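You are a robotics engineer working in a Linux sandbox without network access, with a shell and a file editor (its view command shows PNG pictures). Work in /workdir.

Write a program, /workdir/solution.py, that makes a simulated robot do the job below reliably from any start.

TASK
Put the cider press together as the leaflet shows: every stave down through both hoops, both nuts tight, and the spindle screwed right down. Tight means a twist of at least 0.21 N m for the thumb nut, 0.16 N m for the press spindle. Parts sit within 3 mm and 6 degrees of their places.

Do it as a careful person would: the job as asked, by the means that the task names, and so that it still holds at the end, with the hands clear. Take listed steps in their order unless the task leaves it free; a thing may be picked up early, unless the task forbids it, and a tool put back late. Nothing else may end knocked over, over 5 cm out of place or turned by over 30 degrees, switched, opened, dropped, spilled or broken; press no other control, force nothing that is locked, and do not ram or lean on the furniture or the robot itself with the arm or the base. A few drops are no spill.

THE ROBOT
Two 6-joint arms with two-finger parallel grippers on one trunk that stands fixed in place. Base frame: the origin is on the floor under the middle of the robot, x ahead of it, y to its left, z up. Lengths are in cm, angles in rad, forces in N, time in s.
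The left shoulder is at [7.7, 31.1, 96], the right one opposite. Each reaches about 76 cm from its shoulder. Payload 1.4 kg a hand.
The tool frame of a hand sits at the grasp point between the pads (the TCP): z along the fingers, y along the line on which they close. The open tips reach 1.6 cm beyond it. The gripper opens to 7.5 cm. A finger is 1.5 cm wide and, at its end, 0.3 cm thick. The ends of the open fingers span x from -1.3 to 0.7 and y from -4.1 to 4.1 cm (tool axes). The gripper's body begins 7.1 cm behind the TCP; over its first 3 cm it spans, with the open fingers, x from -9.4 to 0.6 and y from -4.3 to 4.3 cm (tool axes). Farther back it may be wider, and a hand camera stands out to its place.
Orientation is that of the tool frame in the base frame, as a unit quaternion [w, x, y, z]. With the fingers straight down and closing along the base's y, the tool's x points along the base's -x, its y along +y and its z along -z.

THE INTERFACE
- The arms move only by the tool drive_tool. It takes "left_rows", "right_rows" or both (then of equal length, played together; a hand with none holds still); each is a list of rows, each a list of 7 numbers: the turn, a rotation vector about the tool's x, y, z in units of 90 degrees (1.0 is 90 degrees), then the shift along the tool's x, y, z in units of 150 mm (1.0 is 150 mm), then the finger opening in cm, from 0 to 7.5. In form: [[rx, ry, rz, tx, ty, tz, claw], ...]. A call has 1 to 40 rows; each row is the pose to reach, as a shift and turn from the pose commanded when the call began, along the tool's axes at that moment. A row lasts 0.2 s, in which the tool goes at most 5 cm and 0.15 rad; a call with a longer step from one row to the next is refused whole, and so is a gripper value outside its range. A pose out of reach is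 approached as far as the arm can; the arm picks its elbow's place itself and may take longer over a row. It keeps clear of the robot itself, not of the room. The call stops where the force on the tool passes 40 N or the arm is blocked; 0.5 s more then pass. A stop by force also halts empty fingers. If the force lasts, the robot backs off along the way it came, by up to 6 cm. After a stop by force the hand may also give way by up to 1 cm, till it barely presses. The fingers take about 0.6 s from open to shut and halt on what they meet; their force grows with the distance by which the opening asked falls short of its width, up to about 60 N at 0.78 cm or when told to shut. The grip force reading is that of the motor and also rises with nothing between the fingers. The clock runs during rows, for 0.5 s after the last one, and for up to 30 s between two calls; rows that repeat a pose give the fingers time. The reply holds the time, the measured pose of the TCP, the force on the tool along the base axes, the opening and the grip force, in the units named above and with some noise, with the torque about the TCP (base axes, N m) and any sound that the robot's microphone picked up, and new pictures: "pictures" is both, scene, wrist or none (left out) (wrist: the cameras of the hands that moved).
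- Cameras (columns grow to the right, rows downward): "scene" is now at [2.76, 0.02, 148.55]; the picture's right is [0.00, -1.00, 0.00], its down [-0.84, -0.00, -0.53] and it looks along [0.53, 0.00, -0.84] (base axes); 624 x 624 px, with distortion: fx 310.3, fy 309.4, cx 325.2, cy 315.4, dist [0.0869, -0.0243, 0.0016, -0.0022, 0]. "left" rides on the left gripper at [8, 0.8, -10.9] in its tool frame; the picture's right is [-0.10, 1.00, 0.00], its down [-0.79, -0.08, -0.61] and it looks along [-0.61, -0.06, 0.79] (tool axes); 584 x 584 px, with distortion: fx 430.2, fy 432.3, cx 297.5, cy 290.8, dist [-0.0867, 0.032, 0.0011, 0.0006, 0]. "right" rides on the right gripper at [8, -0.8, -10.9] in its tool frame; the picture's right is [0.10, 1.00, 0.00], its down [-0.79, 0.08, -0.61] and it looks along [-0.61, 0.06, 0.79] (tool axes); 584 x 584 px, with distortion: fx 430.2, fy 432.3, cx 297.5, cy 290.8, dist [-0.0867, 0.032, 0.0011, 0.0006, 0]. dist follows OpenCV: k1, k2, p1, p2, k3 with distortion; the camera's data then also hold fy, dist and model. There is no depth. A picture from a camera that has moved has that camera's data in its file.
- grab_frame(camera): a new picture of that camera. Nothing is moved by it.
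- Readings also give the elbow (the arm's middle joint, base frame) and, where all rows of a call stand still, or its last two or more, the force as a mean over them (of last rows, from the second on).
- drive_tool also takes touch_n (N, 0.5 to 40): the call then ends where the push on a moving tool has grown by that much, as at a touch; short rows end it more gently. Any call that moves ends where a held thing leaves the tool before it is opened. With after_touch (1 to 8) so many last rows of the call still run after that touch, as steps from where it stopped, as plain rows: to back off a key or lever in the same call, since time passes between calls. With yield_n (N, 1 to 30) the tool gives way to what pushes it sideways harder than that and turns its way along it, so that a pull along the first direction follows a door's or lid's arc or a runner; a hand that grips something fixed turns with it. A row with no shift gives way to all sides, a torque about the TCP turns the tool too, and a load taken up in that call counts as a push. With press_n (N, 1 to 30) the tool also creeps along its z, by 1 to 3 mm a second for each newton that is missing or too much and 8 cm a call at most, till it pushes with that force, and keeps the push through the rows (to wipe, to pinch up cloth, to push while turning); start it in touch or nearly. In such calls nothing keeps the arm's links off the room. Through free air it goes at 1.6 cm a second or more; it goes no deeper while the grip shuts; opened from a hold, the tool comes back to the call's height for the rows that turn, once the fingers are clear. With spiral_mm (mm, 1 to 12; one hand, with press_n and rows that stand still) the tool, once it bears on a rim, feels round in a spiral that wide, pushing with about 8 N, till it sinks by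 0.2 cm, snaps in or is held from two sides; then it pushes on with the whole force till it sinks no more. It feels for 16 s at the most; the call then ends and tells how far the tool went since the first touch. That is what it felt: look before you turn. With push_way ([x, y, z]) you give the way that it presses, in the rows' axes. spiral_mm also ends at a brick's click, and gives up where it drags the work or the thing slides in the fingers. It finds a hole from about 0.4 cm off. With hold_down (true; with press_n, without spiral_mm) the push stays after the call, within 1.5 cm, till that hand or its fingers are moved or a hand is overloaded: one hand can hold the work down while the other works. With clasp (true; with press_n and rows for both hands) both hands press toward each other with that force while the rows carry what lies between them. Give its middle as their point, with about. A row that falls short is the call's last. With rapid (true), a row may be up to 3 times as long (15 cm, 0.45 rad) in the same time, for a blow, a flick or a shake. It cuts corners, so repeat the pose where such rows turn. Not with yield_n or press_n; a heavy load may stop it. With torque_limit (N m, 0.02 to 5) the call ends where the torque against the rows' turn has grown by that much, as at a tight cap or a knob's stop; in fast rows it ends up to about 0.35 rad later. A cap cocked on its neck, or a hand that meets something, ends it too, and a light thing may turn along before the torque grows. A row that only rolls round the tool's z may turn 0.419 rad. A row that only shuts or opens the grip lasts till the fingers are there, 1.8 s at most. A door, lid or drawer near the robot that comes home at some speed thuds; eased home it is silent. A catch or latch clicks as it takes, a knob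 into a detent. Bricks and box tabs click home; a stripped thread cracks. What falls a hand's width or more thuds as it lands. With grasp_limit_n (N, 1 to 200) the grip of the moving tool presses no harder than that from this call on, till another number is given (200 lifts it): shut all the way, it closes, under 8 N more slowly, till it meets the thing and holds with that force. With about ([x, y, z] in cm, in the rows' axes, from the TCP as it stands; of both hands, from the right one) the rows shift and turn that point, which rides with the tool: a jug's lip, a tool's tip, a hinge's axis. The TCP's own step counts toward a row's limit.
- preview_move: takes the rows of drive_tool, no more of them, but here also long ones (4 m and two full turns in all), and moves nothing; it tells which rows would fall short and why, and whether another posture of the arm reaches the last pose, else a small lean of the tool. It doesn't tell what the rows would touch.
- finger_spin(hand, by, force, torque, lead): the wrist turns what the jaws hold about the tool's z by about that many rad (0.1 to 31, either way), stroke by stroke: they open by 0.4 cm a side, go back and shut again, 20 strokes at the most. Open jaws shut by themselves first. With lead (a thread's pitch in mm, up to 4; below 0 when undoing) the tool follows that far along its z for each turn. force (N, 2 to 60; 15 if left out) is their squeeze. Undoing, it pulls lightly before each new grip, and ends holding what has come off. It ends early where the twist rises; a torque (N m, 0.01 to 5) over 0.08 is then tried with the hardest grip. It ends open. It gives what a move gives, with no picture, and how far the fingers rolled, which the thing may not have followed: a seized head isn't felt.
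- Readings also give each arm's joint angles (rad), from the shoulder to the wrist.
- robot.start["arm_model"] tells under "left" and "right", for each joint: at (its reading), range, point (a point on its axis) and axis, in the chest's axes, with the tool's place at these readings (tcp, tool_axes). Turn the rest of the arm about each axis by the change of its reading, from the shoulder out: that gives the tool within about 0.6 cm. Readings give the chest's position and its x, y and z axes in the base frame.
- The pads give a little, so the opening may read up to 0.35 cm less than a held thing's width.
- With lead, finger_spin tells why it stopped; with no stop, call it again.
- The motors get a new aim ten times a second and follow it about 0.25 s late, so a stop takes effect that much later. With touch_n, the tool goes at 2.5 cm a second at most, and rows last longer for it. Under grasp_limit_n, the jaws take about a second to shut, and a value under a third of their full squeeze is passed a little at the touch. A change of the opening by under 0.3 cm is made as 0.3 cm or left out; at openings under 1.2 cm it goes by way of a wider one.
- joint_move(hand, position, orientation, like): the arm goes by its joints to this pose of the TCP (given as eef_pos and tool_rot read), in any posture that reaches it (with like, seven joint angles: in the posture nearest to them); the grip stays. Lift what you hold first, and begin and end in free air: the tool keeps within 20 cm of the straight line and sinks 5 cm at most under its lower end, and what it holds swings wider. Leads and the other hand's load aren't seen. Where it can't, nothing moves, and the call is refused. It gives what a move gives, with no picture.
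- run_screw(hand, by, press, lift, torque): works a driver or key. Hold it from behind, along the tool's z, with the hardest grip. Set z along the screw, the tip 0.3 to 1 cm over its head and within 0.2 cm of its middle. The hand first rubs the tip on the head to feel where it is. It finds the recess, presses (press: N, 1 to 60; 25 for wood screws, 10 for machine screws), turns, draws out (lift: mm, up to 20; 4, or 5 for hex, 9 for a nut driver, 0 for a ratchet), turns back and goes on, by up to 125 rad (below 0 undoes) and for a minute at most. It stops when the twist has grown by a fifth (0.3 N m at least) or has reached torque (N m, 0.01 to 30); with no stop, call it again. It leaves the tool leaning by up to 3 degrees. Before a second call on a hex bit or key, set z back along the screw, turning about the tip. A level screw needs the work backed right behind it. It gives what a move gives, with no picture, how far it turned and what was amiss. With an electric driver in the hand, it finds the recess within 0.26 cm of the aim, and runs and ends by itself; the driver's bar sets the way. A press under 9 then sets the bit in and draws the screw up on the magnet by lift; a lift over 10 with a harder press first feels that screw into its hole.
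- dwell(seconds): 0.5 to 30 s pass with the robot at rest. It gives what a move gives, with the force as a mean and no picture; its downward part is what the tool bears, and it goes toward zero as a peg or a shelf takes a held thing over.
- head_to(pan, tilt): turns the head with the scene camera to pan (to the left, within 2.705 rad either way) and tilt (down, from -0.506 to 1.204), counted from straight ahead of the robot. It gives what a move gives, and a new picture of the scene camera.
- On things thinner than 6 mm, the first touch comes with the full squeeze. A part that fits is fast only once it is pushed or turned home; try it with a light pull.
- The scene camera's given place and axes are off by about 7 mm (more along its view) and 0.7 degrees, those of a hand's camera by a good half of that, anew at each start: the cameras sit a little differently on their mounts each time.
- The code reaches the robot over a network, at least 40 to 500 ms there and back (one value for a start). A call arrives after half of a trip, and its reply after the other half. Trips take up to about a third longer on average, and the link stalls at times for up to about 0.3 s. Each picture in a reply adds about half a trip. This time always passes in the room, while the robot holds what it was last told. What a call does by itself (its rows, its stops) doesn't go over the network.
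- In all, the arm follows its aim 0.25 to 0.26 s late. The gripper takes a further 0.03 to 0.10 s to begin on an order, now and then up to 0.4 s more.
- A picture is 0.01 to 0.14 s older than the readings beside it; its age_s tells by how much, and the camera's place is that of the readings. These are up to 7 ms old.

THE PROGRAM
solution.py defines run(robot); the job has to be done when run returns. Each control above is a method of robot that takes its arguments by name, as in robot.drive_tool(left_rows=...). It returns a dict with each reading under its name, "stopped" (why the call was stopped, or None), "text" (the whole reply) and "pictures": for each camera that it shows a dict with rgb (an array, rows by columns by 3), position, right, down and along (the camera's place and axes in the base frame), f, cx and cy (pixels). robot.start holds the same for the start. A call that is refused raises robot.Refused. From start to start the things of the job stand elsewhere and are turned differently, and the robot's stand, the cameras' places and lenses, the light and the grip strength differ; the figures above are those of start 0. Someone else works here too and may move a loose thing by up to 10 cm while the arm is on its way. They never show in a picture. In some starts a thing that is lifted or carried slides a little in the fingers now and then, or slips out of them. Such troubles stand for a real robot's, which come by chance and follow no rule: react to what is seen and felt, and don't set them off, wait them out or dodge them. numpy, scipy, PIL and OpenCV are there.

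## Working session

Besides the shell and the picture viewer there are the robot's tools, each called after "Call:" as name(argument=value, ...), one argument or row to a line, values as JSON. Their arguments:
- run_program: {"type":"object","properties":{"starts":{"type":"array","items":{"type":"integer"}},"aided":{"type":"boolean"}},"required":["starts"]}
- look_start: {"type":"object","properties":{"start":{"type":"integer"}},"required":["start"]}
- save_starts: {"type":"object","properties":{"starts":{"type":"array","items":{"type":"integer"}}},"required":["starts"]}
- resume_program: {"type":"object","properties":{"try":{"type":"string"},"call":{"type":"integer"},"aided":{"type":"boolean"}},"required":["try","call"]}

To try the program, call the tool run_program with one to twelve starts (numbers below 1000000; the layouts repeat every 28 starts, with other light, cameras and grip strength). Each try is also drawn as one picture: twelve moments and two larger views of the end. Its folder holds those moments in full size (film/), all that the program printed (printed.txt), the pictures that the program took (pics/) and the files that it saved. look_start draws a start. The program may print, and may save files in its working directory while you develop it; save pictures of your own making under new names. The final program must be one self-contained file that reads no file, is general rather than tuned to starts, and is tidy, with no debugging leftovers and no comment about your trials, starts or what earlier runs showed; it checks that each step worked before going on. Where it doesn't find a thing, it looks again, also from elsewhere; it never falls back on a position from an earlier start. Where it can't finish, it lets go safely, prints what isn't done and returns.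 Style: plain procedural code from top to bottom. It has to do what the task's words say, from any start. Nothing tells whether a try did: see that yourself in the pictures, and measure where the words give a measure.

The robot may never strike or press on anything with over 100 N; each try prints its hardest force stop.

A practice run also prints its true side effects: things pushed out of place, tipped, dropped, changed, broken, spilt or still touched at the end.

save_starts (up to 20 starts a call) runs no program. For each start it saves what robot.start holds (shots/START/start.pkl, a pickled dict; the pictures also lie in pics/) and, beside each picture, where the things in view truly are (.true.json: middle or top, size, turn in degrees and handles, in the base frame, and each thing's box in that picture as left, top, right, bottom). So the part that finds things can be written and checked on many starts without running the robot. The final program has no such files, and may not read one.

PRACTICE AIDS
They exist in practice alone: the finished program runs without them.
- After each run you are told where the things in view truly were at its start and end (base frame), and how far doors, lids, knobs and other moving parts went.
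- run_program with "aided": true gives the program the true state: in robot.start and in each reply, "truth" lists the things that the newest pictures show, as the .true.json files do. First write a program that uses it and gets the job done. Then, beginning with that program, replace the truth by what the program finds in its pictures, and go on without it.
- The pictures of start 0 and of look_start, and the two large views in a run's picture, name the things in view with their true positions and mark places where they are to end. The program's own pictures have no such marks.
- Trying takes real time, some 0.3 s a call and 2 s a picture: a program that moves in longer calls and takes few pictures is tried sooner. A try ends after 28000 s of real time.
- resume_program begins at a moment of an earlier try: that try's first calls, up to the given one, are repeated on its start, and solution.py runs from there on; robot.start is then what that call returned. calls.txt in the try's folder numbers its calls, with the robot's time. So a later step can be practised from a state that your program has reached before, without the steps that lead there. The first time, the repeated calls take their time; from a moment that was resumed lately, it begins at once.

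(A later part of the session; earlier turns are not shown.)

```bash
cd /workdir && cat p/07_plan.py p/07b_look.py
```

```text
# ---------------------------------------------------------------- choosing grips

def joined(*sets):
    return [np.concatenate(a) for a in zip(*sets)]


def grips(spots, tilts=np.r_[-60:45:7.5, 45:70:2.5, 75:121:7.5], depth=1.):
    """Tool poses in a thing's frame, with the widths gripped and a cost, for spots (point, headings, width, cost)."""
    found = []
    for point, headings, across, cost in spots:
        towards, tilt = grid(np.radians(headings), np.radians(tilts))
        found.append((backed(pose(leaning(towards, tilt), point), depth), np.full(len(tilt), across),
                      cost + .25 * np.minimum(tilt - .35, 1.5) ** 2))
    return joined(*found)


def face_grips(aside, depth, cost):
    """Grips on the two faces of the spindle's knob."""
    towards, roll = grid(np.radians(np.arange(0, 360, 3)), [-np.pi / 2, np.pi / 2])
    T = backed(pose(leaning(towards, np.pi / 2) @ turn(UP, roll), (SHAFT + .78) * UP), depth) @ pose(p=aside * EX)
    return T, np.full(len(T), 1.56), np.full(len(T), cost)


def bush_grips():
    """Grips on the beam's low bush, with the fingertips' lower corners down on the beam."""
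    towards, tilt = grid(np.radians(ALL_ROUND), np.radians(np.r_[15:45:5, 45:60:2.5]))
    R = leaning(towards, tilt)
    T = pose(R, BEAM_TOP * UP + .2 * turn(UP, towards)[:, :, 0] - R @ [.58, 0, TIPS])
    return T, np.full(len(T), 2.4), .3 + .25 * (tilt - .35) ** 2


def wall_grips(angles, across, cost):
    return grips([(turn(UP, np.radians(a)) @ [across / 2 + 4.04, 0, 5.35], [a - 90, a + 90], across, cost) for a in angles])


ALL_ROUND = np.arange(0, 360, 15)
GRIPS = dict(
    hoop=wall_grips((36, 72, 108, 144, 216, 252, 288, 324), 1.98, 0),
    stave=grips([([0, 0, z], headings, across, cost) for z, cost in ((8.3, .02), (7.6, 0))
                 for headings, across in (([0, 180], 1.2), ([90, 270], 2.3))]),
    plunger=grips([([0, 0, z], ALL_ROUND, 2.38, cost) for z, cost in ((8.7, 0), (7.6, .02))]),
    sleeve=grips([([0, 0, z], ALL_ROUND, 1.96, cost) for z, cost in ((3.7, 0), (2.4, .03), (4.9, .08))]),
    beam=grips([([x, 0, 1.08], [0, 180], 3.2, .04 * abs(x)) for x in (0, -3, 3)]),
    nut=grips([([0, 0, 1.08], ALL_ROUND, 3., 0)]),
    spindle=joined(grips([([0, 0, SHAFT + .5], ALL_ROUND, 2 * KNOB, 0)]), face_grips(0, 2.55, .3)))
# Further grips, too slight for fitting a part but good enough for moving it about the table.
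ANY_GRIPS = dict(
    GRIPS,
    hoop=joined(GRIPS['hoop'], wall_grips(range(18, 360, 36), 2.3, .3)),
    beam=joined(GRIPS['beam'], bush_grips()),
    spindle=joined(GRIPS['spindle'], face_grips(-1.3, 2.1, .4), face_grips(1.3, 2.1, .4),
                   grips([([0, 0, z], ALL_ROUND, across, cost) for z, across, cost in ((4.8, 1.1, .1), (3, 1.1, .2), (1.1, .94, .3))],
                         np.arange(22.5, 165, 7.5), .8)))
TURNED_OVER = {kind: pose(turn(EX, np.pi), height * UP) for kind, height in dict(stave=9, sleeve=5.6).items()}
# How far above its seat a part clears the press, and how far above it the close fit begins.
CLEAR = dict(hoop=9.4, stave=9., plunger=9., sleeve=8.8, beam=3.2, nut=1.4, spindle=3.6)
ENTRY = dict(CLEAR, stave=6.2, plunger=6.2)
# The heights above its seat at which a part may be let go.
DROPS = dict({kind: (0.,) for kind in CLEAR}, stave=(0., .6, 1.2, 1.8), nut=(.72,), spindle=(1.4,))
APPROACH, JAW_GAP, LIGHT_GRIP = 6., 1.3, 16
# Holes into which a fingertip can hook.
HOLES = dict(nut=[[0, 0, .8]], beam=[[0, 0, BUSH_TOP]], hoop=SLOT * turn(UP, np.arange(10) * np.pi / 5)[:, 0])


def alike(kind, T):
    """The poses in which a part is just as it is at T."""
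    return T @ pose(turn(UP, np.radians(ALL_ROUND if kind in ROUND else [0, 180])))


def upright(T):
    return T[2, 2] > .95


def lift_for(thing):
    """How far a part has to be lifted to come free."""
    if thing['on'] and base_of(thing)['kind'] == 'pan':
        return CLEAR[thing['kind']] + 1
    return 4. if thing['on'] else 2.


def pick_ease(hand, thing, start, tools, across, room):
    """How well a hand takes a thing at start with each of the tool poses; below 0 it cannot."""
    way = np.array([tools, backed(tools, APPROACH / 3), backed(tools, APPROACH), raised(tools, lift_for(thing))])
    worth = np.where(np.abs(tools[:, 2, 1]) < .3, np.minimum(ease(hand, way).min(0) - .04, .25), -1)
    good = np.flatnonzero(worth > 0)
    gap = clearance(hand, way[:3, good], across[good] + JAW_GAP, room).min(0, initial=9)
    worth[good] = np.where(gap > .17, worth[good] + .2 * np.minimum(gap, .5), -1)
    return worth


def best_plan(thing, goals, rise=2.5, start=None, drops=(0.,), choice=ANY_GRIPS):
    """The best hand and grip for taking a thing from start and lowering it by rise to one of the goals, or None.

    Where the hand cannot go all the way down, it may let go at the least of the heights drops that it gets to.
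    """
    kind = thing['kind']
    start = thing['T'] if start is None else start
    grip, across, cost = choice[kind]
    if kind in TURNED_OVER and not upright(start):
        grip, across, cost = np.concatenate([grip, TURNED_OVER[kind] @ grip]), np.tile(across, 2), np.tile(cost, 2)
        goals = np.concatenate([goals, goals @ TURNED_OVER[kind]])
    room, best = obstacles([thing]), None
    with_thing = prism_set([(BULK[kind], start)] + standing([thing]))
    for hand in HANDS:
        taking = pick_ease(hand, thing, start, start @ grip, across, with_thing)
        g, k = grid(np.flatnonzero(taking > 0), np.arange(len(goals)))
        put = goals[k] @ grip[g]
        near = slack(inverse(hand, raised(put, rise))) > -.1
        g, k, put = g[near], k[near], put[near]
        room_left = ease(hand, np.array([put, raised(put, rise + 1.5)])).min(0) - .04
        worth = np.where(room_left > 0, taking[g] + np.minimum(room_left, .25) * 1.5 - cost[g], -9)
        order = np.argsort(-worth)[:min(np.sum(worth > -9), 400)]
        for some in np.array_split(order, len(order) // 25 + 1):
            if not len(some) or best and worth[some[0]] + .2 < best['worth']:
                break
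            heights = np.r_[drops, np.linspace(drops[-1], rise, 5)[1:]]
            gap = clearance(hand, raised(put[some], heights[:, None]), across[g[some]] + .7, room)
            gap = np.minimum.accumulate(gap[::-1])[::-1][:len(drops)]
            total = np.where(gap > .17, worth[some] + .25 * np.minimum(gap, .8) - .12 * np.array(drops)[:, None], -9)
            d, j = np.unravel_index(total.argmax(), total.shape)
            if total[d, j] > (best['worth'] if best else -9):
                i = some[j]
                best = dict(worth=total[d, j], hand=hand, grip=grip[g[i]], across=across[g[i]], goal=goals[k[i]], drop=drops[d])
    return best


def seat_pose(seat):
    return seat['on']['T'] @ seat['T']


def seat_plan(thing, seat, start=None):
    kind = thing['kind']
    return best_plan(thing, alike(kind, seat_pose(seat)), CLEAR[kind], start, DROPS[kind], GRIPS)


def free_places(thing, way, count):
    """Poses in which a part can rest on the table in one way, well within reach and clear of all else."""
    T, half = NOW['table']
    spots = carried(T, RANDOM.uniform(-1, 1, (3000, 3)) * np.r_[half, 0])
    reach = np.sort(norm(spots[:, None, :2] - [SHOULDER[hand][:2] for hand in HANDS]))
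    spots = spots[(reach[:, 0] > 28) & (reach[:, 0] < 60)]
    poses = resting(thing['kind'], way, spots, RANDOM.uniform(0, 2 * np.pi, len(spots)))
    points = carried(poses, SKIN[thing['kind']])
    room = np.minimum(gaps(points, 0., obstacles([thing]), 7.), inland(points)).min(1)
    return poses[room > 3][np.argsort(-(room + RANDOM.uniform(0, 4, len(room)))[room > 3])[:count]]


def relay_plan(thing, seats):
    """The best move of a part to a place on the table from where it can go on to one of the seats, or None."""
    kind, best = thing['kind'], None
    for way in RESTS[kind]:
        for T in free_places(thing, way, 60):
            onward = next(filter(None, (seat_plan(thing, seat, T) for seat in seats[:2])), None)
            if onward and (not best or onward['worth'] > best['worth']):
                plan = best_plan(thing, alike(kind, T))
                if plan and (not best or plan['worth'] > best['worth']):
                    best = dict(plan, worth=min(plan['worth'], onward['worth']))
            if best and best['worth'] > .55:
                break
        if best:
            return best
    return None


def hook_plan(thing):
    """The best hand, pose over a hole of a far part, and way for drawing that part nearer, or None."""
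    kind, room, plans = thing['kind'], obstacles([thing]), []
    top = carried(thing['T'], MODEL[kind]['points'])[:, 2].max()
    for hand in HANDS:
        for hole in carried(thing['T'], HOLES[kind]) if kind in HOLES else []:
            towards, tilt, roll = grid(heading(hole - SHOULDER[hand]) + np.linspace(-.6, .6, 7), np.arange(.6, 1.2, .05), [-.8, 0, .8])
            R, ways = leaning(towards, tilt) @ turn(UP, roll), -5 * turn(UP, towards)[:, :, 0]
            corner = np.c_[-np.sign(R[:, 2, :2].round(3)) * [.58, .3], np.full(len(R), TIPS)]
            tools = pose(R, [*hole[:2], top] - np.einsum('nij,nj->ni', R, corner))
            poses = np.array([raised(tools, 2.), tools, shifted(tools, ways / 2), shifted(tools, ways)])
            drawn_to = carried(thing['T'], SKIN[kind]) + ways[:, None]
            worth = np.min([ease(hand, poses).min(0) - .04, (clearance(hand, poses, 0., room).min(0) - .6) / 3,
                            gaps(drawn_to, 0., room).min(1) - .5], 0)
            plans.append(dict(worth=worth.max(), hand=hand, over=inv(thing['T']) @ tools[worth.argmax()], way=ways[worth.argmax()]))
    return max((plan for plan in plans if plan['worth'] > 0), key=lambda plan: plan['worth'], default=None)


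# ---------------------------------------------------------------- looking round

def lookouts(hand, point, distances):
    """Tool poses from which a hand's camera sees a point, just below the fingertips."""
    towards, tilt, far = grid(heading(point - SHOULDER[hand]) + np.linspace(-1.6, 1.6, 13), np.arange(.1, 1.25, .22), distances)
    R = leaning(towards, tilt)
    return pose(R, point - far[:, None] * (R @ [-.31, 0, .95]) - R @ MOUNT[hand][:3, 3])


def shown(hand, T, points, bodies):
    """The share of some points that a hand's camera sees past bodies, with the tool at T."""
    C = T @ MOUNT[hand]
    xy = flat(C, points)
    depth = cast(stage(C, bodies + hand_bodies(hand, T)), xy)[0]
    return np.mean((depth > (points - C[:3, 3]) @ C[:3, 2] - .5) & (np.abs(xy) < .6).all(1))


def look_at(points, distances, hands=HANDS):
    """Takes a picture of some points from well above the table, with the empty hand that sees them best, or returns None."""
    centre, room, bodies, options = points.mean(0), obstacles(), bodies_of(others_than([])), []
    for hand in hands:
        poses = lookouts(hand, centre, distances)
        poses = poses[ease(hand, poses) > .08]
        balls, radii = arm_balls(hand, poses, 7.5)
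        poses = poses[((balls[..., 2] - radii).min(-1) > TABLE + 13) & (clearance(hand, poses, 7.5, room) > 2.9)]
        sight = centre - (poses @ MOUNT[hand])[:, :3, 3]
        worth = -.02 * norm(sight) - np.abs(unit(sight)[:, 2] + .75) + RANDOM.uniform(0, .3, len(poses))
        options += [(worth[i] + shown(hand, poses[i], points, bodies), hand, poses[i]) for i in np.argsort(-worth)[:15] if not held(hand)]
    for _, hand, T in sorted(options, key=lambda option: -option[0])[:4]:
        if travel(hand, T, 7.5):
            return snap(hand)
    return None


def watch(hand, points, way):
    """Brings a hand to where its camera sees points from another side than the other hand, which will take the poses way."""
    centre, worker = points.mean(0), OTHER[hand]
    poses = np.concatenate([tool(hand)[None], lookouts(hand, centre, [21, 26, 32])])
    sight = centre - (poses @ MOUNT[hand])[:, :3, 3]
    theirs = unit(centre - (way[0] @ MOUNT[worker])[:3, 3])
    worth = np.minimum(norm(np.cross(unit(sight), theirs)), .9) - .015 * norm(sight) - .8 * np.abs(unit(sight)[:, 2] + .55)
    worth[0] += .2
    good = np.flatnonzero(ease(hand, poses) > .06)
    good = good[clearance(hand, poses[good], width(hand), obstacles(), partner=as_partner(worker, way)) > 2]
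    good = good[np.argsort(-worth[good])[:25]]
    bodies = hand_bodies(worker, way[0])
    seen = np.array([shown(hand, poses[i], points, bodies) for i in good])
    for i in good[seen > .3][np.argsort(-(worth[good] + seen)[seen > .3])[:3]]:
        if i == 0 or travel(hand, poses[i], ask=False):
            return True
    return False


def around(point, size):
    return point + np.r_[np.eye(3), -np.eye(3)] * size


def scan(towards):
    """Turns the head, and returns its picture."""
    reply = NOW['robot'].head_to(pan=float(np.clip(towards, -2, 2)), tilt=.95)
    take_readings(reply)
    return camera('scene', reply['pictures']['scene'])


def glance(point, size, distances, any_way=True):
    cam = look_at(around(point, [size, size, 0]), distances)
    if cam:
        review(cam, any_way)


def search(any_way=True):
    """Looks for what is lost: where it was, then with the head, then with the hands all over the table."""
    T, half = NOW['table']
    for distances in ([30, 38], [24, 34, 46]):
        for thing in lost_things():
            if thing['was'] and thing['lost']:
                glance(pivot(thing), 8, distances, any_way)
    if lost_things():
        park()
    for aside in (0, -.6, .6):
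        if lost_things():
            review(scan(heading(T[:3, 3]) + aside), any_way)
    spots = carried(T, np.transpose(grid([-.75, -.25, .25], np.linspace(-1.1, 1.1, 8), [0])) * np.r_[half, 0])
    for point in sorted(spots, key=lambda p: min(norm(p - SHOULDER[hand]) for hand in HANDS)):
        if lost_things():
            glance(point, 8, [34, 42, 50], any_way)
    if any(thing['kind'] in MASS or thing['kind'] in ('pan', 'rack') for thing in lost_things()):
        raise RuntimeError('I cannot find the ' + ', '.join(thing['kind'] for thing in lost_things()))


def survey():
    """Finds the table and everything on it, and learns on the way how the arms and cameras are off."""
    for kind in ('leaflet', 'pan', 'rack'):
        new_thing(kind)
    for x, y in zip(*grid(np.arange(-2, 3) * 4.6, [-2.6, 2.6])):
        new_thing('stave', pose(p=[x, y, .6]), of_kind('rack')[0])
    for kind in ('hoop', 'beam', 'plunger', 'block', 'spindle', 'sleeve', 'sleeve', 'nut', 'nut'):
        new_thing(kind)
    park()
    for towards in (0, 1, -1):
        if NOW['table'] is None:
            map_table(scan(towards))
    if NOW['table'] is None:
        raise RuntimeError('I cannot find the table')
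    for aside in (.7, -.7, 0):
        cam = scan(heading(NOW['table'][0][:3, 3]) + aside)
        map_table(cam)
    review(cam, False)
    for hand in HANDS:
        start, cams = MOUNT[hand], []
        for towards in heading(NOW['table'][0][:3, 3] - SHOULDER[hand]) + SIDE[hand] * np.array([.35, -.15, .85, 1.35]):
            T = pose(leaning(towards, .4), SHOULDER[hand] + turn(UP, towards)[:, 0] * 30 + UP * 10)
            if travel(hand, T, 7.5):
                cams.append(snap(hand))
                fit_mount(cams, start)
                review(cams[-1], False)
    for _ in range(2):
        search(False)
        for thing in others_than([]):
            if not thing['checked'] and not thing['on'] and thing['kind'] != 'leaflet':
                glance(pivot(thing), 4, [28, 36, 44], False)
    search(False)
```

```bash
cd /workdir && cat p/08_work.py p/09_screw.py
```

```text
# ---------------------------------------------------------------- taking and fitting parts

def relook(cams, thing):
    """Looks at a standing thing again, allowing for ever more that it has moved. If it is not there, it counts as lost."""
    base = base_of(thing)
    for shift, angle in ((.08, .005), (.8, .1)):
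        before = COV.copy()
        doubt(base, spread(shift, angle, 0, 0))
        if see(cams, [[thing]], with_riders(base)):
            return True
        COV[:] = before
    lose(thing if fits(with_riders(base), .3) else base)
    return False


def set_load(hand, mass):
    at = AT[hand][LOAD]
    COV[at], COV[:, at] = 0, 0
    STATE[at], COV[at, at] = mass, (mass / 2) ** 2


def grasp(thing, plan):
    """Grips a thing where it stands, and tells whether that worked."""
    hand, grip = plan['hand'], plan['grip']
    planned, opening = thing['T'], plan['across'] + plan.get('gap', JAW_GAP)
    if not travel(hand, backed(planned @ grip, APPROACH), opening, then=[planned @ grip]):
        return False
    if not relook([snap(hand)], thing):
        return False
    moved = twist_to(planned, thing['T'])
    if norm(moved[:3]) > .6 or norm(moved[3:]) > .1:
        return False
    goal = thing['T'] @ grip
    stopped = play({hand: commands_for(hand, straight(aimed(hand), backed(goal, 2.5)) + straight(backed(goal, 2.5), goal, .7) + [goal])})
    trace('at grip', thing['kind'], twist_to(goal, tool(hand)), NOW['reply'][hand + '_wrist_force'])
    if not stopped:
        set_jaws(hand, 0., grasp_limit_n=200)
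    trace('width', width(hand), plan['across'], NOW['reply'][hand + '_grip_force'])
    if stopped or abs(width(hand) + .1 - plan['across']) > .45:
        set_jaws(hand, opening)
        withdraw(hand)
        doubt(thing, spread(.3, .05, 0, 0) * (not thing['on']))
        return False
    return True


def take(thing, plan):
    """Grips a part and lifts it. Tells whether it is in the hand."""
    if not grasp(thing, plan):
        return False
    hand, grip = plan['hand'], plan['grip']
    lift, off = lift_for(thing), twist_to(np.eye(4), inv(tool(hand)) @ thing['T'] @ grip) * [1, 0, 1, 0, 1, 0]
    settle_thing(thing, twisted(np.eye(4), off) @ inv(grip), spread(.12, .025), hand=hand)
    thing['seat'] = None
    set_load(hand, MASS[thing['kind']])
    glide(hand, raised(aimed(hand), lift), 1.)
    return holds(hand, plan)


def holds(hand, plan):
    """Tells whether the hand still has its load; one that is gone counts as lost."""
    if width(hand) > plan['across'] - .6:
        return True
    thing = held(hand)
    settle_thing(thing, where(thing), spread(1., .1))
    lose(thing)
    set_load(hand, 0.)
    return False


def let_go(hand, T, cov, on=None):
    """Opens the hand, believing its load to come to rest at T, and draws back."""
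    thing, opening = held(hand), width(hand) + .8
    set_jaws(hand, opening)
    settle_thing(thing, T, cov, on)
    set_load(hand, 0.)
    withdraw(hand)


def withdraw(hand):
    """Takes the open fingers away from what is between them."""
    start, room = aimed(hand), obstacles()
    ways = np.array([backed(start, 4.5), raised(backed(start, 2.5), 2.5), raised(start, 4.5), backed(start, 3.)])
    steps = np.array([twisted(start, np.outer([.2, .4, .7, 1], twist_to(start, T))) for T in ways])
    gap = clearance(hand, steps, width(hand), room, partner=as_partner(OTHER[hand]))
    worth = np.minimum(gap.min(1), .25) * 4 + .2 * np.minimum(gap[:, -1], 1.5) + 200 * np.minimum(ease(hand, steps).min(1) - .02, 0)
    glide(hand, ways[worth.argmax()], 1.)


def misfit(thing, seat):
    """How far a part is from its seat: sideways (at its fitting points), in height, and in tilt."""
    D = inv(seat_pose(seat)) @ where(thing)
    points = np.array([[-ROD, 0, 0], [ROD, 0, 0]]) if thing['kind'] in ('hoop', 'beam') else np.zeros((1, 3))
    D = D @ TURNED_OVER[thing['kind']] if D[2, 2] < 0 and thing['kind'] in TURNED_OVER else D
    there = carried(D, points)
    return norm(there[:, None, :2] - points[:, :2]).min(1).max(), there[:, 2].max(), np.arccos(min(D[2, 2], 1))


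def see_held(hand, eyes, at_press):
    """Measures where a hand's load is, against the press or against whatever else shows. Tells whether it was seen."""
    thing, pan, cams = held(hand), of_kind('pan')[0], [snap(eye) for eye in eyes]
    for slip, angle, shift in ((.08, .015, .03), (.6, .15, .5), (1.2, .4, .1), (.3, .1, 1.5)):
        before = COV.copy()
        doubt(thing, np.diag([slip, .03, slip, angle / 3, angle, angle / 3]) ** 2)
        doubt(pan, spread(shift, shift / 10, 0, 0) * at_press)
        if see(cams, [[thing], press()]) if at_press else see(cams, [[thing]], others_than([])):
            return True
        COV[:] = before
    if at_press and not fits(press(), .33):
        lose(pan)
    return False


def feasible(hand, poses):
    """Tells whether a hand can take poses and open a little there."""
    return ease(hand, poses).min(0) > 0 and clearance(hand, poses, width(hand) + .6, obstacles()).min(0) > -.05


def fit_in(thing, plan, seat):
    """Lowers a held part to its seat, checking by sight that it goes in. Tells whether it is there, still held."""
    hand, kind = plan['hand'], thing['kind']
    way_round, entry = inv(seat_pose(seat)) @ plan['goal'], ENTRY[kind]

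    def above(height):
        return raised(seat_pose(seat) @ way_round, height) @ inv(thing['T'])

    def sighted():
        return holds(hand, plan) and see_held(hand, eyes, True)

    heights = np.array([entry + 1, CLEAR[kind] + 1.5, entry / 2, plan['drop']])
    way = above(heights)
    if not travel(hand, way[1], then=way) or not holds(hand, plan):
        return False
    mouths = [[-ROD, 0, 0], [ROD, 0, 0]] if kind in ('hoop', 'beam') else [[0, 0, 0]]
    marks = carried(raised(seat_pose(seat), entry + 5.6 * (kind == 'hoop')), mouths)
    eyes = [hand] + [OTHER[hand]] * watch(OTHER[hand], np.vstack([around(mark, 1) for mark in marks]), way)
    if not sighted():
        return False
    for _ in range(5):
        if not feasible(hand, above(heights)):
            trace('not feasible', kind)
            return False
        glide(hand, above(entry + .7), 1.)
        if not sighted():
            return False
        trace('over', kind, misfit(thing, seat))
        for _ in range(3):
            glide(hand, above(entry + .35), .2)
            trace('near', kind, misfit(thing, seat))
            if misfit(thing, seat)[0] < .13:
                break
            glide(hand, above(entry + 1.), .4)
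        depth = min(entry - plan['drop'], 1.)
        stopped = glide(hand, above(entry - min(depth + .15, 1.)), .15)
        trace('felt', kind, misfit(thing, seat), NOW['reply'][hand + '_wrist_force'])
        COV[AT[hand][WANDER], AT[hand][WANDER]] += np.repeat([.2, .006], 3) ** 2
        seen = sighted()
        trace('in', kind, misfit(thing, seat), seen)
        if seen and not stopped and misfit(thing, seat)[1] < entry - .55 * depth:
            stopped = glide(hand, above(plan['drop'] + .1), .5)
            trace('down', kind, misfit(thing, seat), NOW['reply'][hand + '_wrist_force'])
            if not stopped:
                return holds(hand, plan)
        if not held(hand):
            return False
        glide(hand, raised(aimed(hand), entry + 1 - misfit(thing, seat)[1]), .5)
        fade(hand, 0.)
    return False


def set_down(thing, plan):
    """Puts a held part on the table at a plan's goal, and tells whether it has left the hand."""
    hand, goal = plan['hand'], plan['goal']
    if travel(hand, raised(goal, 2.5) @ inv(thing['T']), then=[goal @ inv(thing['T'])]) and holds(hand, plan):
        see_held(hand, [hand], False)
        if feasible(hand, raised(goal, np.array([0, 2.])) @ inv(thing['T'])):
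            glide(hand, goal @ inv(thing['T']), .5)
            let_go(hand, goal, spread(.25, .04, 0, 0))
            relook([snap(hand)], thing)
    return not held(hand)


def put_aside(thing, plan):
    """Empties a hand on to a free place on the table."""
    hand = plan['hand']
    for way in RESTS[thing['kind']]:
        goals = np.array([alike(thing['kind'], T) for T in free_places(thing, way, 150)]).reshape(-1, 4, 4)
        tools = raised(goals @ inv(thing['T']), np.array([[0], [2.5]]))
        good = np.flatnonzero(ease(hand, tools).min(0, initial=9) > .1)[:300]
        good = good[clearance(hand, tools[0, good], width(hand) + 1, obstacles()) > .3]
        for i in good[np.argsort(norm(tools[0, good, :3, 3] - tool(hand)[:3, 3]))[:3]]:
            if set_down(thing, dict(plan, goal=goals[i])):
                return
    raise RuntimeError('there is no place to put the ' + thing['kind'] + ' down')


def relay(thing, plan):
    """Moves a part to another place on the table."""
    trace('RELAY', thing['kind'], plan['hand'], plan['worth'], thing['T'][:3, 3], plan['goal'][:3, 3])
    if take(thing, plan) and not set_down(thing, plan):
        put_aside(thing, plan)


def fetch(thing, plan):
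    """Hooks a fingertip into a part that is too far away to be gripped, and draws it nearer."""
    hand, planned = plan['hand'], thing['T']
    trace('FETCH', thing['kind'], hand, plan['worth'], plan['way'])
    if travel(hand, raised(planned @ plan['over'], 2.), 1.5) and relook([snap(hand)], thing) and norm(twist_to(planned, thing['T'])[:3]) < .6:
        set_jaws(hand, 0., grasp_limit_n=LIGHT_GRIP)
        glide(hand, raised(thing['T'] @ plan['over'], -.6), .5, free=False)
        glide(hand, shifted(aimed(hand), plan['way']), .5, free=False)
        glide(hand, raised(aimed(hand), 2.5), .5)
        settle_thing(thing, shifted(thing['T'], plan['way']), spread(1., .2, 0, 0))
        set_jaws(hand, 5.)
        relook([snap(hand)], thing)


def seated(thing, seat):
    """Tells whether a part is in its seat, or on the start of its thread."""
    aside, high, tilt = misfit(thing, seat)
    return aside < .35 and high < DROPS[thing['kind']][0] + .35 and tilt < .1


def seat_part(thing, plan, seat):
    """Takes a part to its seat; it counts as seated only once it has been seen there, let go."""
    hand, kind = plan['hand'], thing['kind']
    trace('PLAN', kind, hand, plan['worth'], plan['across'], plan['drop'], np.degrees(np.arccos(-(plan['goal'] @ plan['grip'])[2, 2])))
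    if not take(thing, plan):
        return
    way_round = inv(seat_pose(seat)) @ plan['goal']
    if fit_in(thing, plan, seat):
        let_go(hand, raised(seat_pose(seat) @ way_round, DROPS[kind][0]), spread(.08, .01, .15 + (plan['drop'] - DROPS[kind][0]) / 2), seat['on'])
        if relook([snap(eye) for eye in HANDS], thing) and seated(thing, seat):
            thing['seat'] = seat
        trace('SEATED', kind, thing['seat'] is seat, misfit(thing, seat))
    elif held(hand):
        put_aside(thing, plan)


def bring_nearer(loose, seats):
    """Moves one of some parts, none of which can be taken straight to a seat."""
    for thing in loose:
        if plan := relay_plan(thing, seats):
            return relay(thing, plan)
    for thing in loose:
        if plan := hook_plan(thing):
            return fetch(thing, plan)
    raise RuntimeError('I cannot reach to put in the ' + loose[0]['kind'])


def fill(kind, seats):
    """Puts a part of a kind into each of the seats, in their order where that can be done."""
    for _ in range(2 * len(seats) + 8):
        search()
        free = [seat for seat in seats if not any(thing['seat'] is seat for thing in THINGS)]
        if not free:
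            return
        for thing in of_kind(kind):
            if not thing['seat'] and (seat := next((seat for seat in free if seated(thing, seat)), None)):
                settle_thing(thing, thing['T'], spread(.08, .01), seat['on'])
                thing['seat'], free = seat, [other for other in free if other is not seat]
        loose = [thing for thing in of_kind(kind) if not thing['seat']]
        loose.sort(key=lambda thing: (base_of(thing)['kind'] == 'rack', min(norm(thing['T'][:3, 3] - SHOULDER[hand]) for hand in HANDS)))
        loose = [thing for thing in loose if base_of(thing)['kind'] == 'pan'] or loose[:4]
        for seat in free:
            plans = [(plan, thing) for thing in loose if (plan := seat_plan(thing, seat))]
            if plans:
                plan, thing = max(plans, key=lambda item: item[0]['worth'])
                seat_part(thing, plan, seat)
                break
        else:
            if free:
                bring_nearer(loose, free)
    raise RuntimeError('the ' + kind + ' does not go in')


# ---------------------------------------------------------------- screwing

# The pitch, the height and width of the wheel, the grip for tightening, and the twist to be read then, friction allowed for.
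THREAD = dict(nut=dict(pitch=.125, wheel=1.08, across=3., grip=200, twist=.4),
              spindle=dict(pitch=.3, wheel=SHAFT + .6, across=2 * KNOB, grip=25, twist=.35))


def stroke_plan(thing):
    """The hand and lean with the longest stroke round a threaded part: the tool's axes at its middle, and half its angle."""
    thread, room, plans = THREAD[thing['kind']], obstacles([thing]), []
    centre, angles = seat_pose(thing['seat'])[:3, 3] + thread['wheel'] * UP, np.radians(np.arange(-180, 181, 5))
    for hand in HANDS:
        for tilt in np.radians(np.arange(10, 61, 10)):
            R = leaning(heading(centre - SHOULDER[hand]) + angles, tilt)
            poses = raised(backed(pose(R, centre), 1.), np.array([[0], [misfit(thing, thing['seat'])[1] + .4]]))
            good = ease(hand, poses).min(0) > .06
            good[good] = clearance(hand, poses[:, good], thread['across'] + 1.6, room).min(0, initial=9) > .2
            good[1:] &= np.abs(np.diff(angles_for(hand, poses[0]), axis=0)).max(1) < .2
            for i, j in np.flatnonzero(np.diff(np.r_[0, good, 0])).reshape(-1, 2) - [0, 1]:
                if j > i + 3 and ease(hand, backed(poses[1, (i + j) // 2], 4.)) > .03:
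                    half = min(angles[(j - i) // 2] - angles[0], 1.75)
                    plans.append(dict(hand=hand, R=R[(i + j) // 2], half=half, worth=half - .2 * tilt))
    if not plans:
        raise RuntimeError('I cannot reach to turn the ' + thing['kind'])
    return max(plans, key=lambda plan: plan['worth'])


def gauge(hand, thing):
    """Measures how far a threaded part still is above its seat."""
    cam, pan = snap(hand), of_kind('pan')[0]
    for lift in (.12, .5):
        before = COV.copy()
        doubt(thing, spread(.01, .002, lift))
        doubt(pan, spread(lift / 2, lift / 20, 0, 0))
        if see([cam], [[thing], press()]):
            break
        COV[:] = before
    return misfit(thing, thing['seat'])[1]


def screw(thing, tighten):
    """Runs a threaded part down to its seat, stroke by stroke, and if asked goes on till the twist shows it to be tight."""
    kind, plan = thing['kind'], stroke_plan(thing)
    thread, hand, half = THREAD[kind], plan['hand'], plan['half']
    wide, descent = thread['across'] + 1.6, thread['pitch'] * half / np.pi
    trace('STROKES', kind, hand, np.degrees(2 * half))

    def poses(angles, heights):
        centre = seat_pose(thing['seat'])[:3, 3] + thread['wheel'] * UP
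        return raised(backed(pose(turn(UP, angles) @ plan['R'], centre), 1.), heights)

    def swing(opening, angles, heights, pace, **options):
        way = paced(lambda s: poses(np.interp(s, [0, 1], angles), np.interp(s, [0, 1], heights)), 5, pace)
        NOW['opening'][hand] = opening
        return play({hand: np.concatenate([NOW['command'][hand][None], commands_for(hand, way, .4)])}, opening > 0, rapid=True, **options)

    def twist():
        return NOW['reply'][hand + '_ft_torque'][2]

    high, at, tight = misfit(thing, thing['seat'])[1], 0., 0
    if not travel(hand, backed(poses(0., high + .2), 4.), wide, then=poses(np.linspace(-half, half, 7), high)):
        return False
    high = gauge(hand, thing)
    glide(hand, poses(0., high + .2), 1.)
    stiff, done = False, False
    for stroke in range(int(2 * high / descent) + 12):
        swing(wide, [at, half], [high + .2] * 2, .3)
        at = half
        if stroke % 3 == 0 or high < .12 + descent or stiff:
            high = gauge(hand, thing)
            trace('gauge', kind, high)
        down = high < .12 or stiff and high < .3
        done = down and (tight >= 2 or not tighten)
        if done:
            break
        if down:
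            while at > .18 - half and tight < 2:
                swing(0., [at, at - .18], [high] * 2, .08, grasp_limit_n=thread['grip'])
                at, tight = at - .18, tight + (twist() > thread['twist'])
                trace('twist', kind, twist(), width(hand))
        else:
            push = .25 * (high > DROPS[kind][0] - .08)
            stopped = swing(0., [at, -half], [high - push, high - push - descent], .2, grasp_limit_n=LIGHT_GRIP)
            trace('turn', kind, twist(), width(hand), NOW['reply'][hand + '_wrist_force'])
            at, stiff = -half, twist() > .17
            if stopped or width(hand) < thread['across'] - .6:
                at = heading((tool(hand)[:3, :3] @ plan['R'].T)[:, 0])
                break
            thing['T'], high = raised(thing['T'], -descent), high - descent
    swing(wide, [at, 0.], [high + .2] * 2, .3)
    withdraw(hand)
    return done


def screw_home(thing, tighten):
    if not any(screw(thing, tighten) for _ in range(3)):
        raise RuntimeError('the ' + thing['kind'] + ' does not screw down tight')
    thing['tight'] = tighten
```

```bash
cd /workdir && cat p/09b_pan.py p/09c_run.py p/dev.py fake.py
```

```text
# ---------------------------------------------------------------- bringing the pan within reach

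# Pulled by a rod, the pan swings round a point this far behind that rod.
TRAIL = 23.
FEET = np.transpose(grid([-9.26, 9.26], [-6.25, 6.25], [0]))
ROD_GRIPS = grips([([0, 0, z], ALL_ROUND, .78, .02 * z) for z in (6.5, 8.5, 10.5)], np.arange(52.5, 91, 7.5), -1.4)


def trailed(T, rod, ways):
    """The poses that the pan passes when the rod at x = rod is pulled straight by each of ways."""
    share = np.linspace(0, 1, 7)[1:, None]
    off = wrapped(heading(rod * T[:3, 0]) - heading(ways))
    turned = 2 * np.arctan(np.tan(off / 2) * np.exp(-share * norm(ways) / TRAIL)) - off
    return shifted(swung(T, carried(T, [rod * EX])[0], turned), share[..., None] * ways)


def awkwardness(T):
    """How hard the work is with the pan at the poses T: it should be near both arms, with the rods askew to the nearer one."""
    rack = of_kind('rack')[0]['T'][:3, 3]
    main = min(HANDS, key=lambda hand: norm(rack - SHOULDER[hand]))
    near, far = ((T[..., :3, 3] - SHOULDER[hand])[..., :2] for hand in (main, OTHER[main]))
    askew = np.abs(wrapped(heading(T[..., :3, 0]) - heading(near), np.pi))
    turned = 14 * np.maximum(askew - 1.08, 0) + 9 * np.maximum(.45 - askew, 0)
    return np.maximum(np.abs(norm(near) - 41) - 6, 0) + .35 * np.clip(norm(far) - 52, 0, 18) + turned * np.clip((norm(near) - 42) / 6, 0, 1)


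def pan_gaps(poses, things):
    """The gaps between the pan, at each of some poses, and each of some things."""
    room, backwards = prism_set([(BULK['pan'][[0, 2]], np.eye(4))]), inv(poses)
    outlines = [np.unique(np.round(carried(thing['T'], SKIN[thing['kind']])[:, :2]), axis=0) for thing in things]
    return np.stack([gaps(carried(backwards, np.insert(xy, 2, TABLE + 2.7, 1)), 0., room, 6.).min(-1) for xy in outlines], -1)


def drag_plan(T, rod, way):
    """The best hand and grip for pulling the pan from T by a rod, or None. Loose parts that are in the way do not count."""
    pan, best = of_kind('pan')[0], None
    grip, across, cost = ROD_GRIPS
    grip, passed = shifted(grip, rod * EX), trailed(T, rod, way[None])[:, 0]
    others = standing([pan] + [thing for thing in THINGS if thing.get('in the way')])
    for hand in HANDS:
        worth = pick_ease(hand, pan, T, T @ grip, across + 1, prism_set(others + [(BULK['pan'], T)]))
        for share, P in zip(np.linspace(0, 1, 7)[1:], passed):
            good = np.flatnonzero(worth > 0)
            tools = shifted(T @ grip[good], share * way)
            room = prism_set(others + [(np.delete(BULK['pan'], 3 + (rod > 0), 0), P)])
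            worth[good] = np.minimum(worth[good], np.minimum(ease(hand, np.array([tools, backed(tools, APPROACH)])).min(0) - .05,
                                                             clearance(hand, tools, 3., room) - .8))
        worth = np.where(worth > 0, worth - cost, -9)
        if worth.max() > (best['worth'] if best else -9):
            best = dict(worth=worth.max(), hand=hand, grip=grip[worth.argmax()], across=.78, gap=2.3)
    return best


def plan_drags(price):
    """The best series of up to three pulls [(rod, way, poses passed)], and the loose parts that would be in their way.

    Each such part adds a price to the awkwardness.
    """
    pan = of_kind('pan')[0]
    things = [thing for thing in others_than([pan]) if not thing['on']]
    fixed = np.array([thing['kind'] not in MASS for thing in things])
    least = np.minimum(np.where(fixed, 2., 3.), pan_gaps(pan['T'], things) - .3)
    towards, far = grid(np.radians(np.arange(0, 360, 15)), [3, 6, 9, 12, 15, 19])
    ways = turn(UP, towards)[:, :, 0] * far[:, None]
    best = awkwardness(pan['T']), pan['T'], [], np.zeros(len(things), bool)
    series = [best]
    for count in (1, 2, 3):
        longer = []
        for _, T, drags, met in series:
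            for rod in (-ROD, ROD):
                poses = trailed(T, rod, ways)
                hit = (pan_gaps(poses, things) < least).any(0) | met
                footing = inland(carried(poses, FEET)).min((0, 2)) > min(3.5, inland(carried(pan['T'], FEET)).min() - .2)
                cost = awkwardness(poses[-1]) + 1.2 * count + price * hit.sum(1) + .02 * far
                longer += [(cost[i], poses[-1, i], drags + [(rod, ways[i], poses[:, i])], hit[i])
                           for i in np.flatnonzero(footing & ~hit[:, fixed].any(1))]
        series = []
        for item in sorted(longer, key=lambda item: item[0] - price * item[3].sum() / 2)[:300]:
            if len(series) < 8 and all(norm(twist_to(item[1], other[1]) * [1, 1, 0, 0, 0, 10]) > 3 for other in series):
                for thing, met in zip(things, item[3]):
                    thing['in the way'] = met
                if drag_plan(item[2][-2][2][-1] if count > 1 else pan['T'], *item[2][-1][:2]):
                    series.append(item)
        best = min([best] + series, key=lambda item: item[0])
    for thing in things:
        thing['in the way'] = False
    return best[2], [thing for thing, met in zip(things, best[3]) if met]


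def drag(rod, way):
    """Pulls the pan by one of its rods, and finds where it has got to."""
    pan = of_kind('pan')[0]
    plan = drag_plan(pan['T'], rod, way)
    trace('DRAG', rod, way, plan and (plan['hand'], plan['worth']))
    if plan and grasp(pan, plan):
        hand, start = plan['hand'], tool(plan['hand'])
        make_way(OTHER[hand], as_partner(hand, shifted(start, np.outer([0, .5, 1], way))))
        glide(hand, shifted(aimed(hand), way * (1 + .6 / norm(way))), .8, free=False)
        trace('pulled', NOW['reply'][hand + '_wrist_force'], twist_to(aimed(hand), tool(hand)))
        glide(hand, tool(hand), free=False)
        moved = (tool(hand) - start)[:3, 3] * [1, 1, 0]
        set_jaws(hand, 3.)
        settle_thing(pan, trailed(pan['T'], rod, moved[None])[-1, 0], spread(.8, .08, 0, 0))
        glide(hand, backed(aimed(hand), APPROACH))
        lose(pan)
    search()
    trace('pan at', pan['T'][:3, 3], pan['was'] and twist_to(pan['was'][0], pan['T']), awkwardness(pan['T']))


def can_take(thing):
    grip, across, _ = ANY_GRIPS[thing['kind']]
    return any(pick_ease(hand, thing, thing['T'], thing['T'] @ grip, across, obstacles()).max() > .08 for hand in HANDS)


def clear_for(drags, in_the_way, seats):
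    """Moves the parts that the pan would run into or that the finished press would hide. Tells whether none is left."""
    pan, start = of_kind('pan')[0], of_kind('pan')[0]['T']
    end = drags[-1][2][-1] if drags else start
    for thing in [thing for thing in THINGS if thing['kind'] in MASS and thing['kind'] != 'stave']:
        pan['T'], NOW['ghosts'] = end, [(BULK['press'], end)] * (thing['kind'] != 'hoop')
        needed = any(thing is other for other in in_the_way) or not can_take(thing)
        NOW['ghosts'] += [(BULK['pan'], T) for _, _, poses in drags for T in poses] + [(BULK['pan'], start)]
        places = free_places(thing, RESTS[thing['kind']][0], 40) if needed else []
        NOW['ghosts'] = []
        onward = [max((plan['worth'] for seat in seats[thing['kind']] if (plan := seat_plan(thing, seat, T))), default=-1) for T in places]
        pan['T'] = start
        plans = [(min(plan['worth'], worth), plan) for T, worth in zip(places, onward) if (plan := best_plan(thing, alike(thing['kind'], T)))]
        trace('clear', thing['kind'], needed, len(places), len(plans))
        if plans:
            relay(thing, max(plans, key=lambda item: item[0])[1])
            search()
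            start = pan['T']


def bring_pan(seats):
    """Clears the way, then pulls the pan to where both arms can work on it."""
    for _ in range(2):
        drags, in_the_way = plan_drags(1.5)
        trace('DRAGS', awkwardness(of_kind('pan')[0]['T']), [(rod, way[:2]) for rod, way, _ in drags], drags and awkwardness(drags[-1][2][-1]), [t['kind'] for t in in_the_way])
        clear_for(drags, in_the_way, seats)
        for _ in range(5):
            drags = plan_drags(99.)[0]
            if not drags:
                break
            drag(*drags[0][:2])
        if awkwardness(of_kind('pan')[0]['T']) < 9:
            return


# ---------------------------------------------------------------- the job

def list_seats():
    """The places of the parts, in the leaflet's order."""
    pan, hoop = of_kind('pan')[0], of_kind('hoop')[0]

    def on_pan(z, places=(0,)):
        return [dict(on=pan, T=pose(p=[x, 0, z])) for x in places]

    slots = [dict(on=hoop, T=pose(turn(UP, a + np.pi / 2), turn(UP, a) @ (SLOT * EX))) for a in np.arange(10) * np.pi / 5]
    return dict(hoop=on_pan(FLOOR), stave=slots, plunger=on_pan(FLOOR), sleeve=on_pan(FLOOR + HOOP_TOP, (-ROD, ROD)),
                beam=on_pan(14.8), nut=on_pan(16.68, (-ROD, ROD)), spindle=on_pan(13.55))


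def hardest_first(slots):
    """Sorts the slots by how hard each would be to fill between the staves of all the others."""
    stave = min(of_kind('stave'), key=lambda thing: min(norm(thing['T'][:3, 3] - SHOULDER[hand]) for hand in HANDS))
    worth = []
    for slot in slots:
        NOW['ghosts'] = [(BULK['stave'], seat_pose(other)) for other in slots if other is not slot]
        plan = seat_plan(stave, slot)
        worth.append(plan['worth'] if plan else -9)
    NOW['ghosts'] = []
    trace('slots', worth)
    return [slots[i] for i in np.argsort(worth)]


def assemble():
    survey()
    seats = list_seats()
    trace_stage('survey', seats)
    bring_pan(seats)
    trace_stage('pan', seats)
    for kind in ('hoop', 'stave', 'plunger', 'sleeve', 'beam', 'nut'):
        fill(kind, hardest_first(seats[kind]) if kind == 'stave' else seats[kind])
        trace_stage(kind, seats)
    # A nut that is tightened alone would tip the hoops, so both are run down first.
    first, second = of_kind('nut')
    screw_home(first, False)
    screw_home(second, True)
    screw_home(first, True)
    trace_stage('tight', seats)
    fill('spindle', seats['spindle'])
    trace_stage('spindle', seats)
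    screw_home(of_kind('spindle')[0], True)


def undone():
    """What is still wrong with the press."""
    parts = [thing for thing in THINGS if thing['kind'] in MASS]
    wrong = [thing['kind'] + ' not in place' for thing in parts if not thing['seat'] or not seated(thing, thing['seat'])]
    return wrong + [thing['kind'] + ' not tight' for thing in parts if thing['kind'] in THREAD and not thing.get('tight')]


def run(robot):
    robot = trace_robot(robot)
    begin(robot)
    try:
        assemble()
        for hand in HANDS:
            cam = look_at(around(of_kind('pan')[0]['T'][:3, 3] + 11 * UP, 6), [28, 34], [hand])
            if cam:
                review(cam)
    except (RuntimeError, robot.Refused) as trouble:
        print('Stopped:', trouble)
        trace_trouble()
        NOW['ghosts'] = []
        for hand in HANDS:
            try:
                if held(hand):
                    put_aside(held(hand), dict(hand=hand, across=width(hand)))
            except (RuntimeError, robot.Refused) as trouble:
                print('Stopped:', trouble)
    park()
    trace_stage('end', None)
    print('Not done: ' + ', '.join(undone()) if undone() else 'The press is put together.')


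import pickle, time, os, sys
np.set_printoptions(precision=2, suppress=True, linewidth=200, formatter={'float': lambda x: '%.2f' % x})
DEV = dict(n=0, t0=time.time(), truth={}, pics=[], save=True, out=open('out.txt', 'a'))
NAMES = {'press pan': 'pan', 'hoop frame': 'hoop', 'stave': 'stave', 'wooden plunger': 'plunger', 'crossbeam': 'beam', 'spacer sleeve': 'sleeve', 'thumb nut': 'nut', 'press spindle': 'spindle'}
MIDDLE = dict(pan=[0, -1.4, 9], hoop=[0, 0, 3.1], stave=[0, 0, 4.5], plunger=[0, 0, 5.25], beam=[0, 0, 1.15], sleeve=[0, 0, 2.8], nut=[0, 0, .8], spindle=[0, 0, 4.05])
def fmt(a):
    if isinstance(a, (float, np.floating)): return '%.2f' % a
    if isinstance(a, (tuple, list)): return '(' + ' '.join(fmt(x) for x in a) + ')'
    return str(a)
def trace(*a):
    print('[%d %.0f]' % (DEV['n'], NOW['reply']['time_s']), *map(fmt, a), file=DEV['out'], flush=True)
def trace_play(commands, reply, stopped, options):
    if stopped: trace('STOP', list(commands), stopped[:150], [reply[h + '_wrist_force'] for h in commands])
def trace_match(cams, edges, w, shift): DEV['match'] = cams, edges, w, shift
def overlay(cam, edge, w, shift):
    im = cv2.resize(cam['rgb'][..., ::-1].astype(np.uint8), None, fx=2, fy=2, interpolation=cv2.INTER_CUBIC)
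    for p, wi in zip((edge['uv'] + edge['n'] * shift[:, None] + .5) * 2 - .5, w):
        cv2.circle(im, (int(p[0] * 16), int(p[1] * 16)), 18, (255, 80, 0) if wi > .25 else (0, 255, 255), -1, cv2.LINE_AA, 4)
    return im if cam['name'] == 'scene' else im[::-1, ::-1]
def trace_see(cams, group, points, worth, u):
    DEV['fits'] = DEV.get('fits', 0) + 1
    trace('  see%d' % DEV['fits'], '+'.join(c['name'][0] for c in cams), ' '.join('%s:%d/%.2f' % (t['kind'][:3], n, w) for t, n, w in zip(group, points, worth) if n or t is group[0]), '|u|=%.1f' % norm(u))
    if DEV['save'] and points.sum():
        _, edges, w, shift = DEV['match']; cut = np.cumsum([len(e['uv']) for e in edges])[:-1]
        os.makedirs('o', exist_ok=True)
        cv2.imwrite('o/%03d.jpg' % DEV['fits'], np.hstack([overlay(*a) for a in zip(cams, edges, np.split(w, cut), np.split(shift, cut))]), [cv2.IMWRITE_JPEG_QUALITY, 80])
def truth_of(thing):
    c = carried(where(thing), [MIDDLE.get(thing['kind'], [0, 0, 0])])[0]
    cand = [t for t in DEV.get('last_truth', []) if NAMES.get(t['name']) == thing['kind']]
    if cand:
        t = min(cand, key=lambda t: norm(np.array(t['centre']) - c)); return np.array(t['centre']) - c, t.get('tilt')
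def trace_belief(group):
    t = truth_of(group[0])
    if t and group[0]['kind'] != 'pan':
        p = truth_of(of_kind('pan')[0]); trace('    truth-belief', group[0]['kind'], t[0], 'tilt', t[1], 'pan', p and p[0])
class Spy:
    def __init__(self, robot): self.robot, self.start, self.Refused = robot, robot.start, robot.Refused; DEV['last_truth'] = robot.start.get('truth', [])
    def __getattr__(self, name):
        def call(**k):
            DEV['n'] += 1; r = getattr(self.robot, name)(**k)
            if r.get('truth'): DEV['last_truth'] = r['truth']
            extra = {a: b for a, b in r.items() if 'sound' in a or 'heard' in a or 'micro' in a}
            if extra: trace('SOUND', extra)
            for a in r:
                if a not in DEV.setdefault('keys', set(self.start)): DEV['keys'].add(a); trace('newkey', a, str(r[a])[:80])
            return r
        return call
def snapshot(tag):
    pickle.dump(dict(n=DEV['n'], NOW={k: v for k, v in NOW.items() if k != 'robot'}, STATE=STATE, COV=COV, THINGS=THINGS, MOUNT=MOUNT), open('snap_%s.pkl' % tag, 'wb'))
    trace('SNAPSHOT', tag, 'call', DEV['n'], 'real %.0f cpu %.0f' % (time.time() - DEV['t0'], time.process_time()))
def restore(robot, path):
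    d = pickle.load(open(path, 'rb')); NOW.update(d['NOW'], robot=robot); STATE[:] = d['STATE']; COV[:] = d['COV']; THINGS[:] = d['THINGS']; MOUNT.update(d['MOUNT']); DEV['n'] = d['n']
def trace_arms():
    for h in HANDS:
        x = STATE[AT[h]]; d = np.degrees
        trace(h, 'base', x[:3], d(x[3:6]), 'zeros', d(x[ZEROS]), 'give', d(x[GIVE]), 'tool', x[TOOL][:3], d(x[TOOL][3:]), 'mount', MOUNT[h][:3, 3])
def trace_spot(kind, T, like, edges): DEV.setdefault('spots', []).append((kind, T, like, edges)); trace('    spot', kind, T[:3, 3], '%.0f' % np.degrees(heading(T[:3, 0])), like, edges)
def trace_robot(robot): return Spy(robot)
def trace_stage(tag, seats):
    NOW['seats'] = seats; snapshot(tag)
    if tag == 'end':
        for t in THINGS:
            if t['seat']: trace('final', t['kind'], misfit(t, t['seat']))
        trace('undone', undone())
def trace_trouble():
    import traceback; trace('TROUBLE', traceback.format_exc())
# kinematic stand-in for the robot: no pictures, perfect tracking. usage: python fake.py layouts...
import os, sys, glob
os.chdir('/workdir/f')
exec(''.join(open(f).read() for f in sorted(glob.glob('/workdir/p/0*.py'))) + open('/workdir/p/dev.py').read() + open('/workdir/map.py').read())
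class Refused(Exception): pass
class Fake:
    Refused = Refused
    def __init__(self, k):
        self.start = pickle.load(open(f'/workdir/shots/{k}/start.pkl', 'rb')); self.r = dict(self.start); self.t = 0
        self.T = {h: pose(Rotation.from_quat(np.roll(self.start[h + '_tool_rot'], -1)).as_matrix(), self.start[h + '_eef_pos']) for h in HANDS}
    def drive_tool(self, **k):
        r = dict(self.r); r['stopped'] = None; f = 3 if k.get('rapid') else 1
        for h in HANDS:
            rows = np.array(k.get(h + '_rows', []))
            if not len(rows): continue
            assert len(rows) <= 40 and 0 <= rows[0, 6] <= 7.5
            D = np.concatenate([np.eye(4)[None], pose(rot(rows[:, :3] * np.pi / 2), rows[:, 3:6] * 15)])
            assert norm(np.diff(D[:, :3, 3], axis=0)).max() <= 5 * f and norm(rotvec(D[1:, :3, :3] @ np.swapaxes(D[:-1, :3, :3], 1, 2))).max() <= .15 * f
            T = self.T[h] @ D; s = slack(inverse(h, T[1:])).min()
            if s < -.01: trace('FAKE out of reach', h, s, sys._getframe(3).f_code.co_name, sys._getframe(4).f_code.co_name)
            self.T[h] = T[-1]; r[h + '_eef_pos'] = T[-1, :3, 3]; r[h + '_tool_rot'] = np.roll(Rotation.from_matrix(T[-1, :3, :3]).as_quat(), 1)
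            r[h + '_gripper_width'] = rows[-1, 6] if rows[-1, 6] > 0 else DEV.get('across', 0) - .1; n = len(rows)
            r[h + '_ft_torque'] = [0, 0, .5 * (k.get('grasp_limit_n', 0) > 20)]
        self.t += .2 * n + .7; r['time_s'] = self.t; self.r = r; return r
    def grab_frame(self, camera): self.t += .3; return self.start
def see(cams, teams, company=(), least=.3):
    group = [t for team in (*teams, company) for t in team]
    for t in group: t.update(worth=.6, points=50)
    return True
def review(*a):
    for t in THINGS: t["lost"] = False
def snapshot(tag):
    trace('STAGE', tag, 'cpu %.0f' % (time.process_time() - DEV['cpu']))
    if tag in ('survey', 'pan'): DEV['maps'].append(draw_map(THINGS, NOW['table'])[:300, 45:465].copy())
def snap(name): DEV['snaps'] += 1; return dict(name=name)
_grasp, _screw = grasp, screw
def grasp(thing, plan): DEV['across'] = plan['across']; return _grasp(thing, plan)
def screw(thing, tighten): DEV['across'] = THREAD[thing['kind']]['across']; return _screw(thing, tighten)
def survey():
    TH, NOW['table'], NOW['walls'] = pickle.load(open(f'/workdir/d/things{K}.pkl', 'rb')); THINGS[:] = TH
    for t in THINGS: t.setdefault('was', None)
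    THINGS[:] = [t for t in THINGS if not t['lost']]
    park()
for K in map(int, sys.argv[1:]):
    DEV.update(n=0, snaps=0, out=open(f'fake{K}.txt', 'w'), cpu=time.process_time(), maps=[])
    print(K, end=' ')
    try: run(Fake(K))
    except Exception: import traceback; traceback.print_exc()
    L = open(f'fake{K}.txt').read()
    print('   t=%.0f calls=%d pics=%d cpu=%.0f' % (NOW['reply']['time_s'], DEV['n'], DEV['snaps'], time.process_time() - DEV['cpu']), 'awk %.1f' % awkwardness(of_kind('pan')[0]['T']), 'drags', L.count('DRAG '), 'fetch', L.count('FETCH'), 'relays', [l.split()[3] for l in L.splitlines() if 'RELAY' in l], 'minworth %.2f' % min([float(l.split()[5]) for l in L.splitlines() if 'PLAN' in l] + [9]), 'drops', [l.split()[7][:3] for l in L.splitlines() if 'PLAN stave' in l and l.split()[7] != '0.00'], 'strokes', [l.split()[5][:-3] for l in L.splitlines() if 'STROKES' in l], 'reach', L.count('FAKE'), flush=True)
    im = np.hstack((DEV['maps'] * 2)[:2]); cv2.putText(im, str(K), (5, 25), 0, .8, (0, 0, 0), 2); cv2.imwrite(f'/workdir/v/fake{K}.png', im)
```

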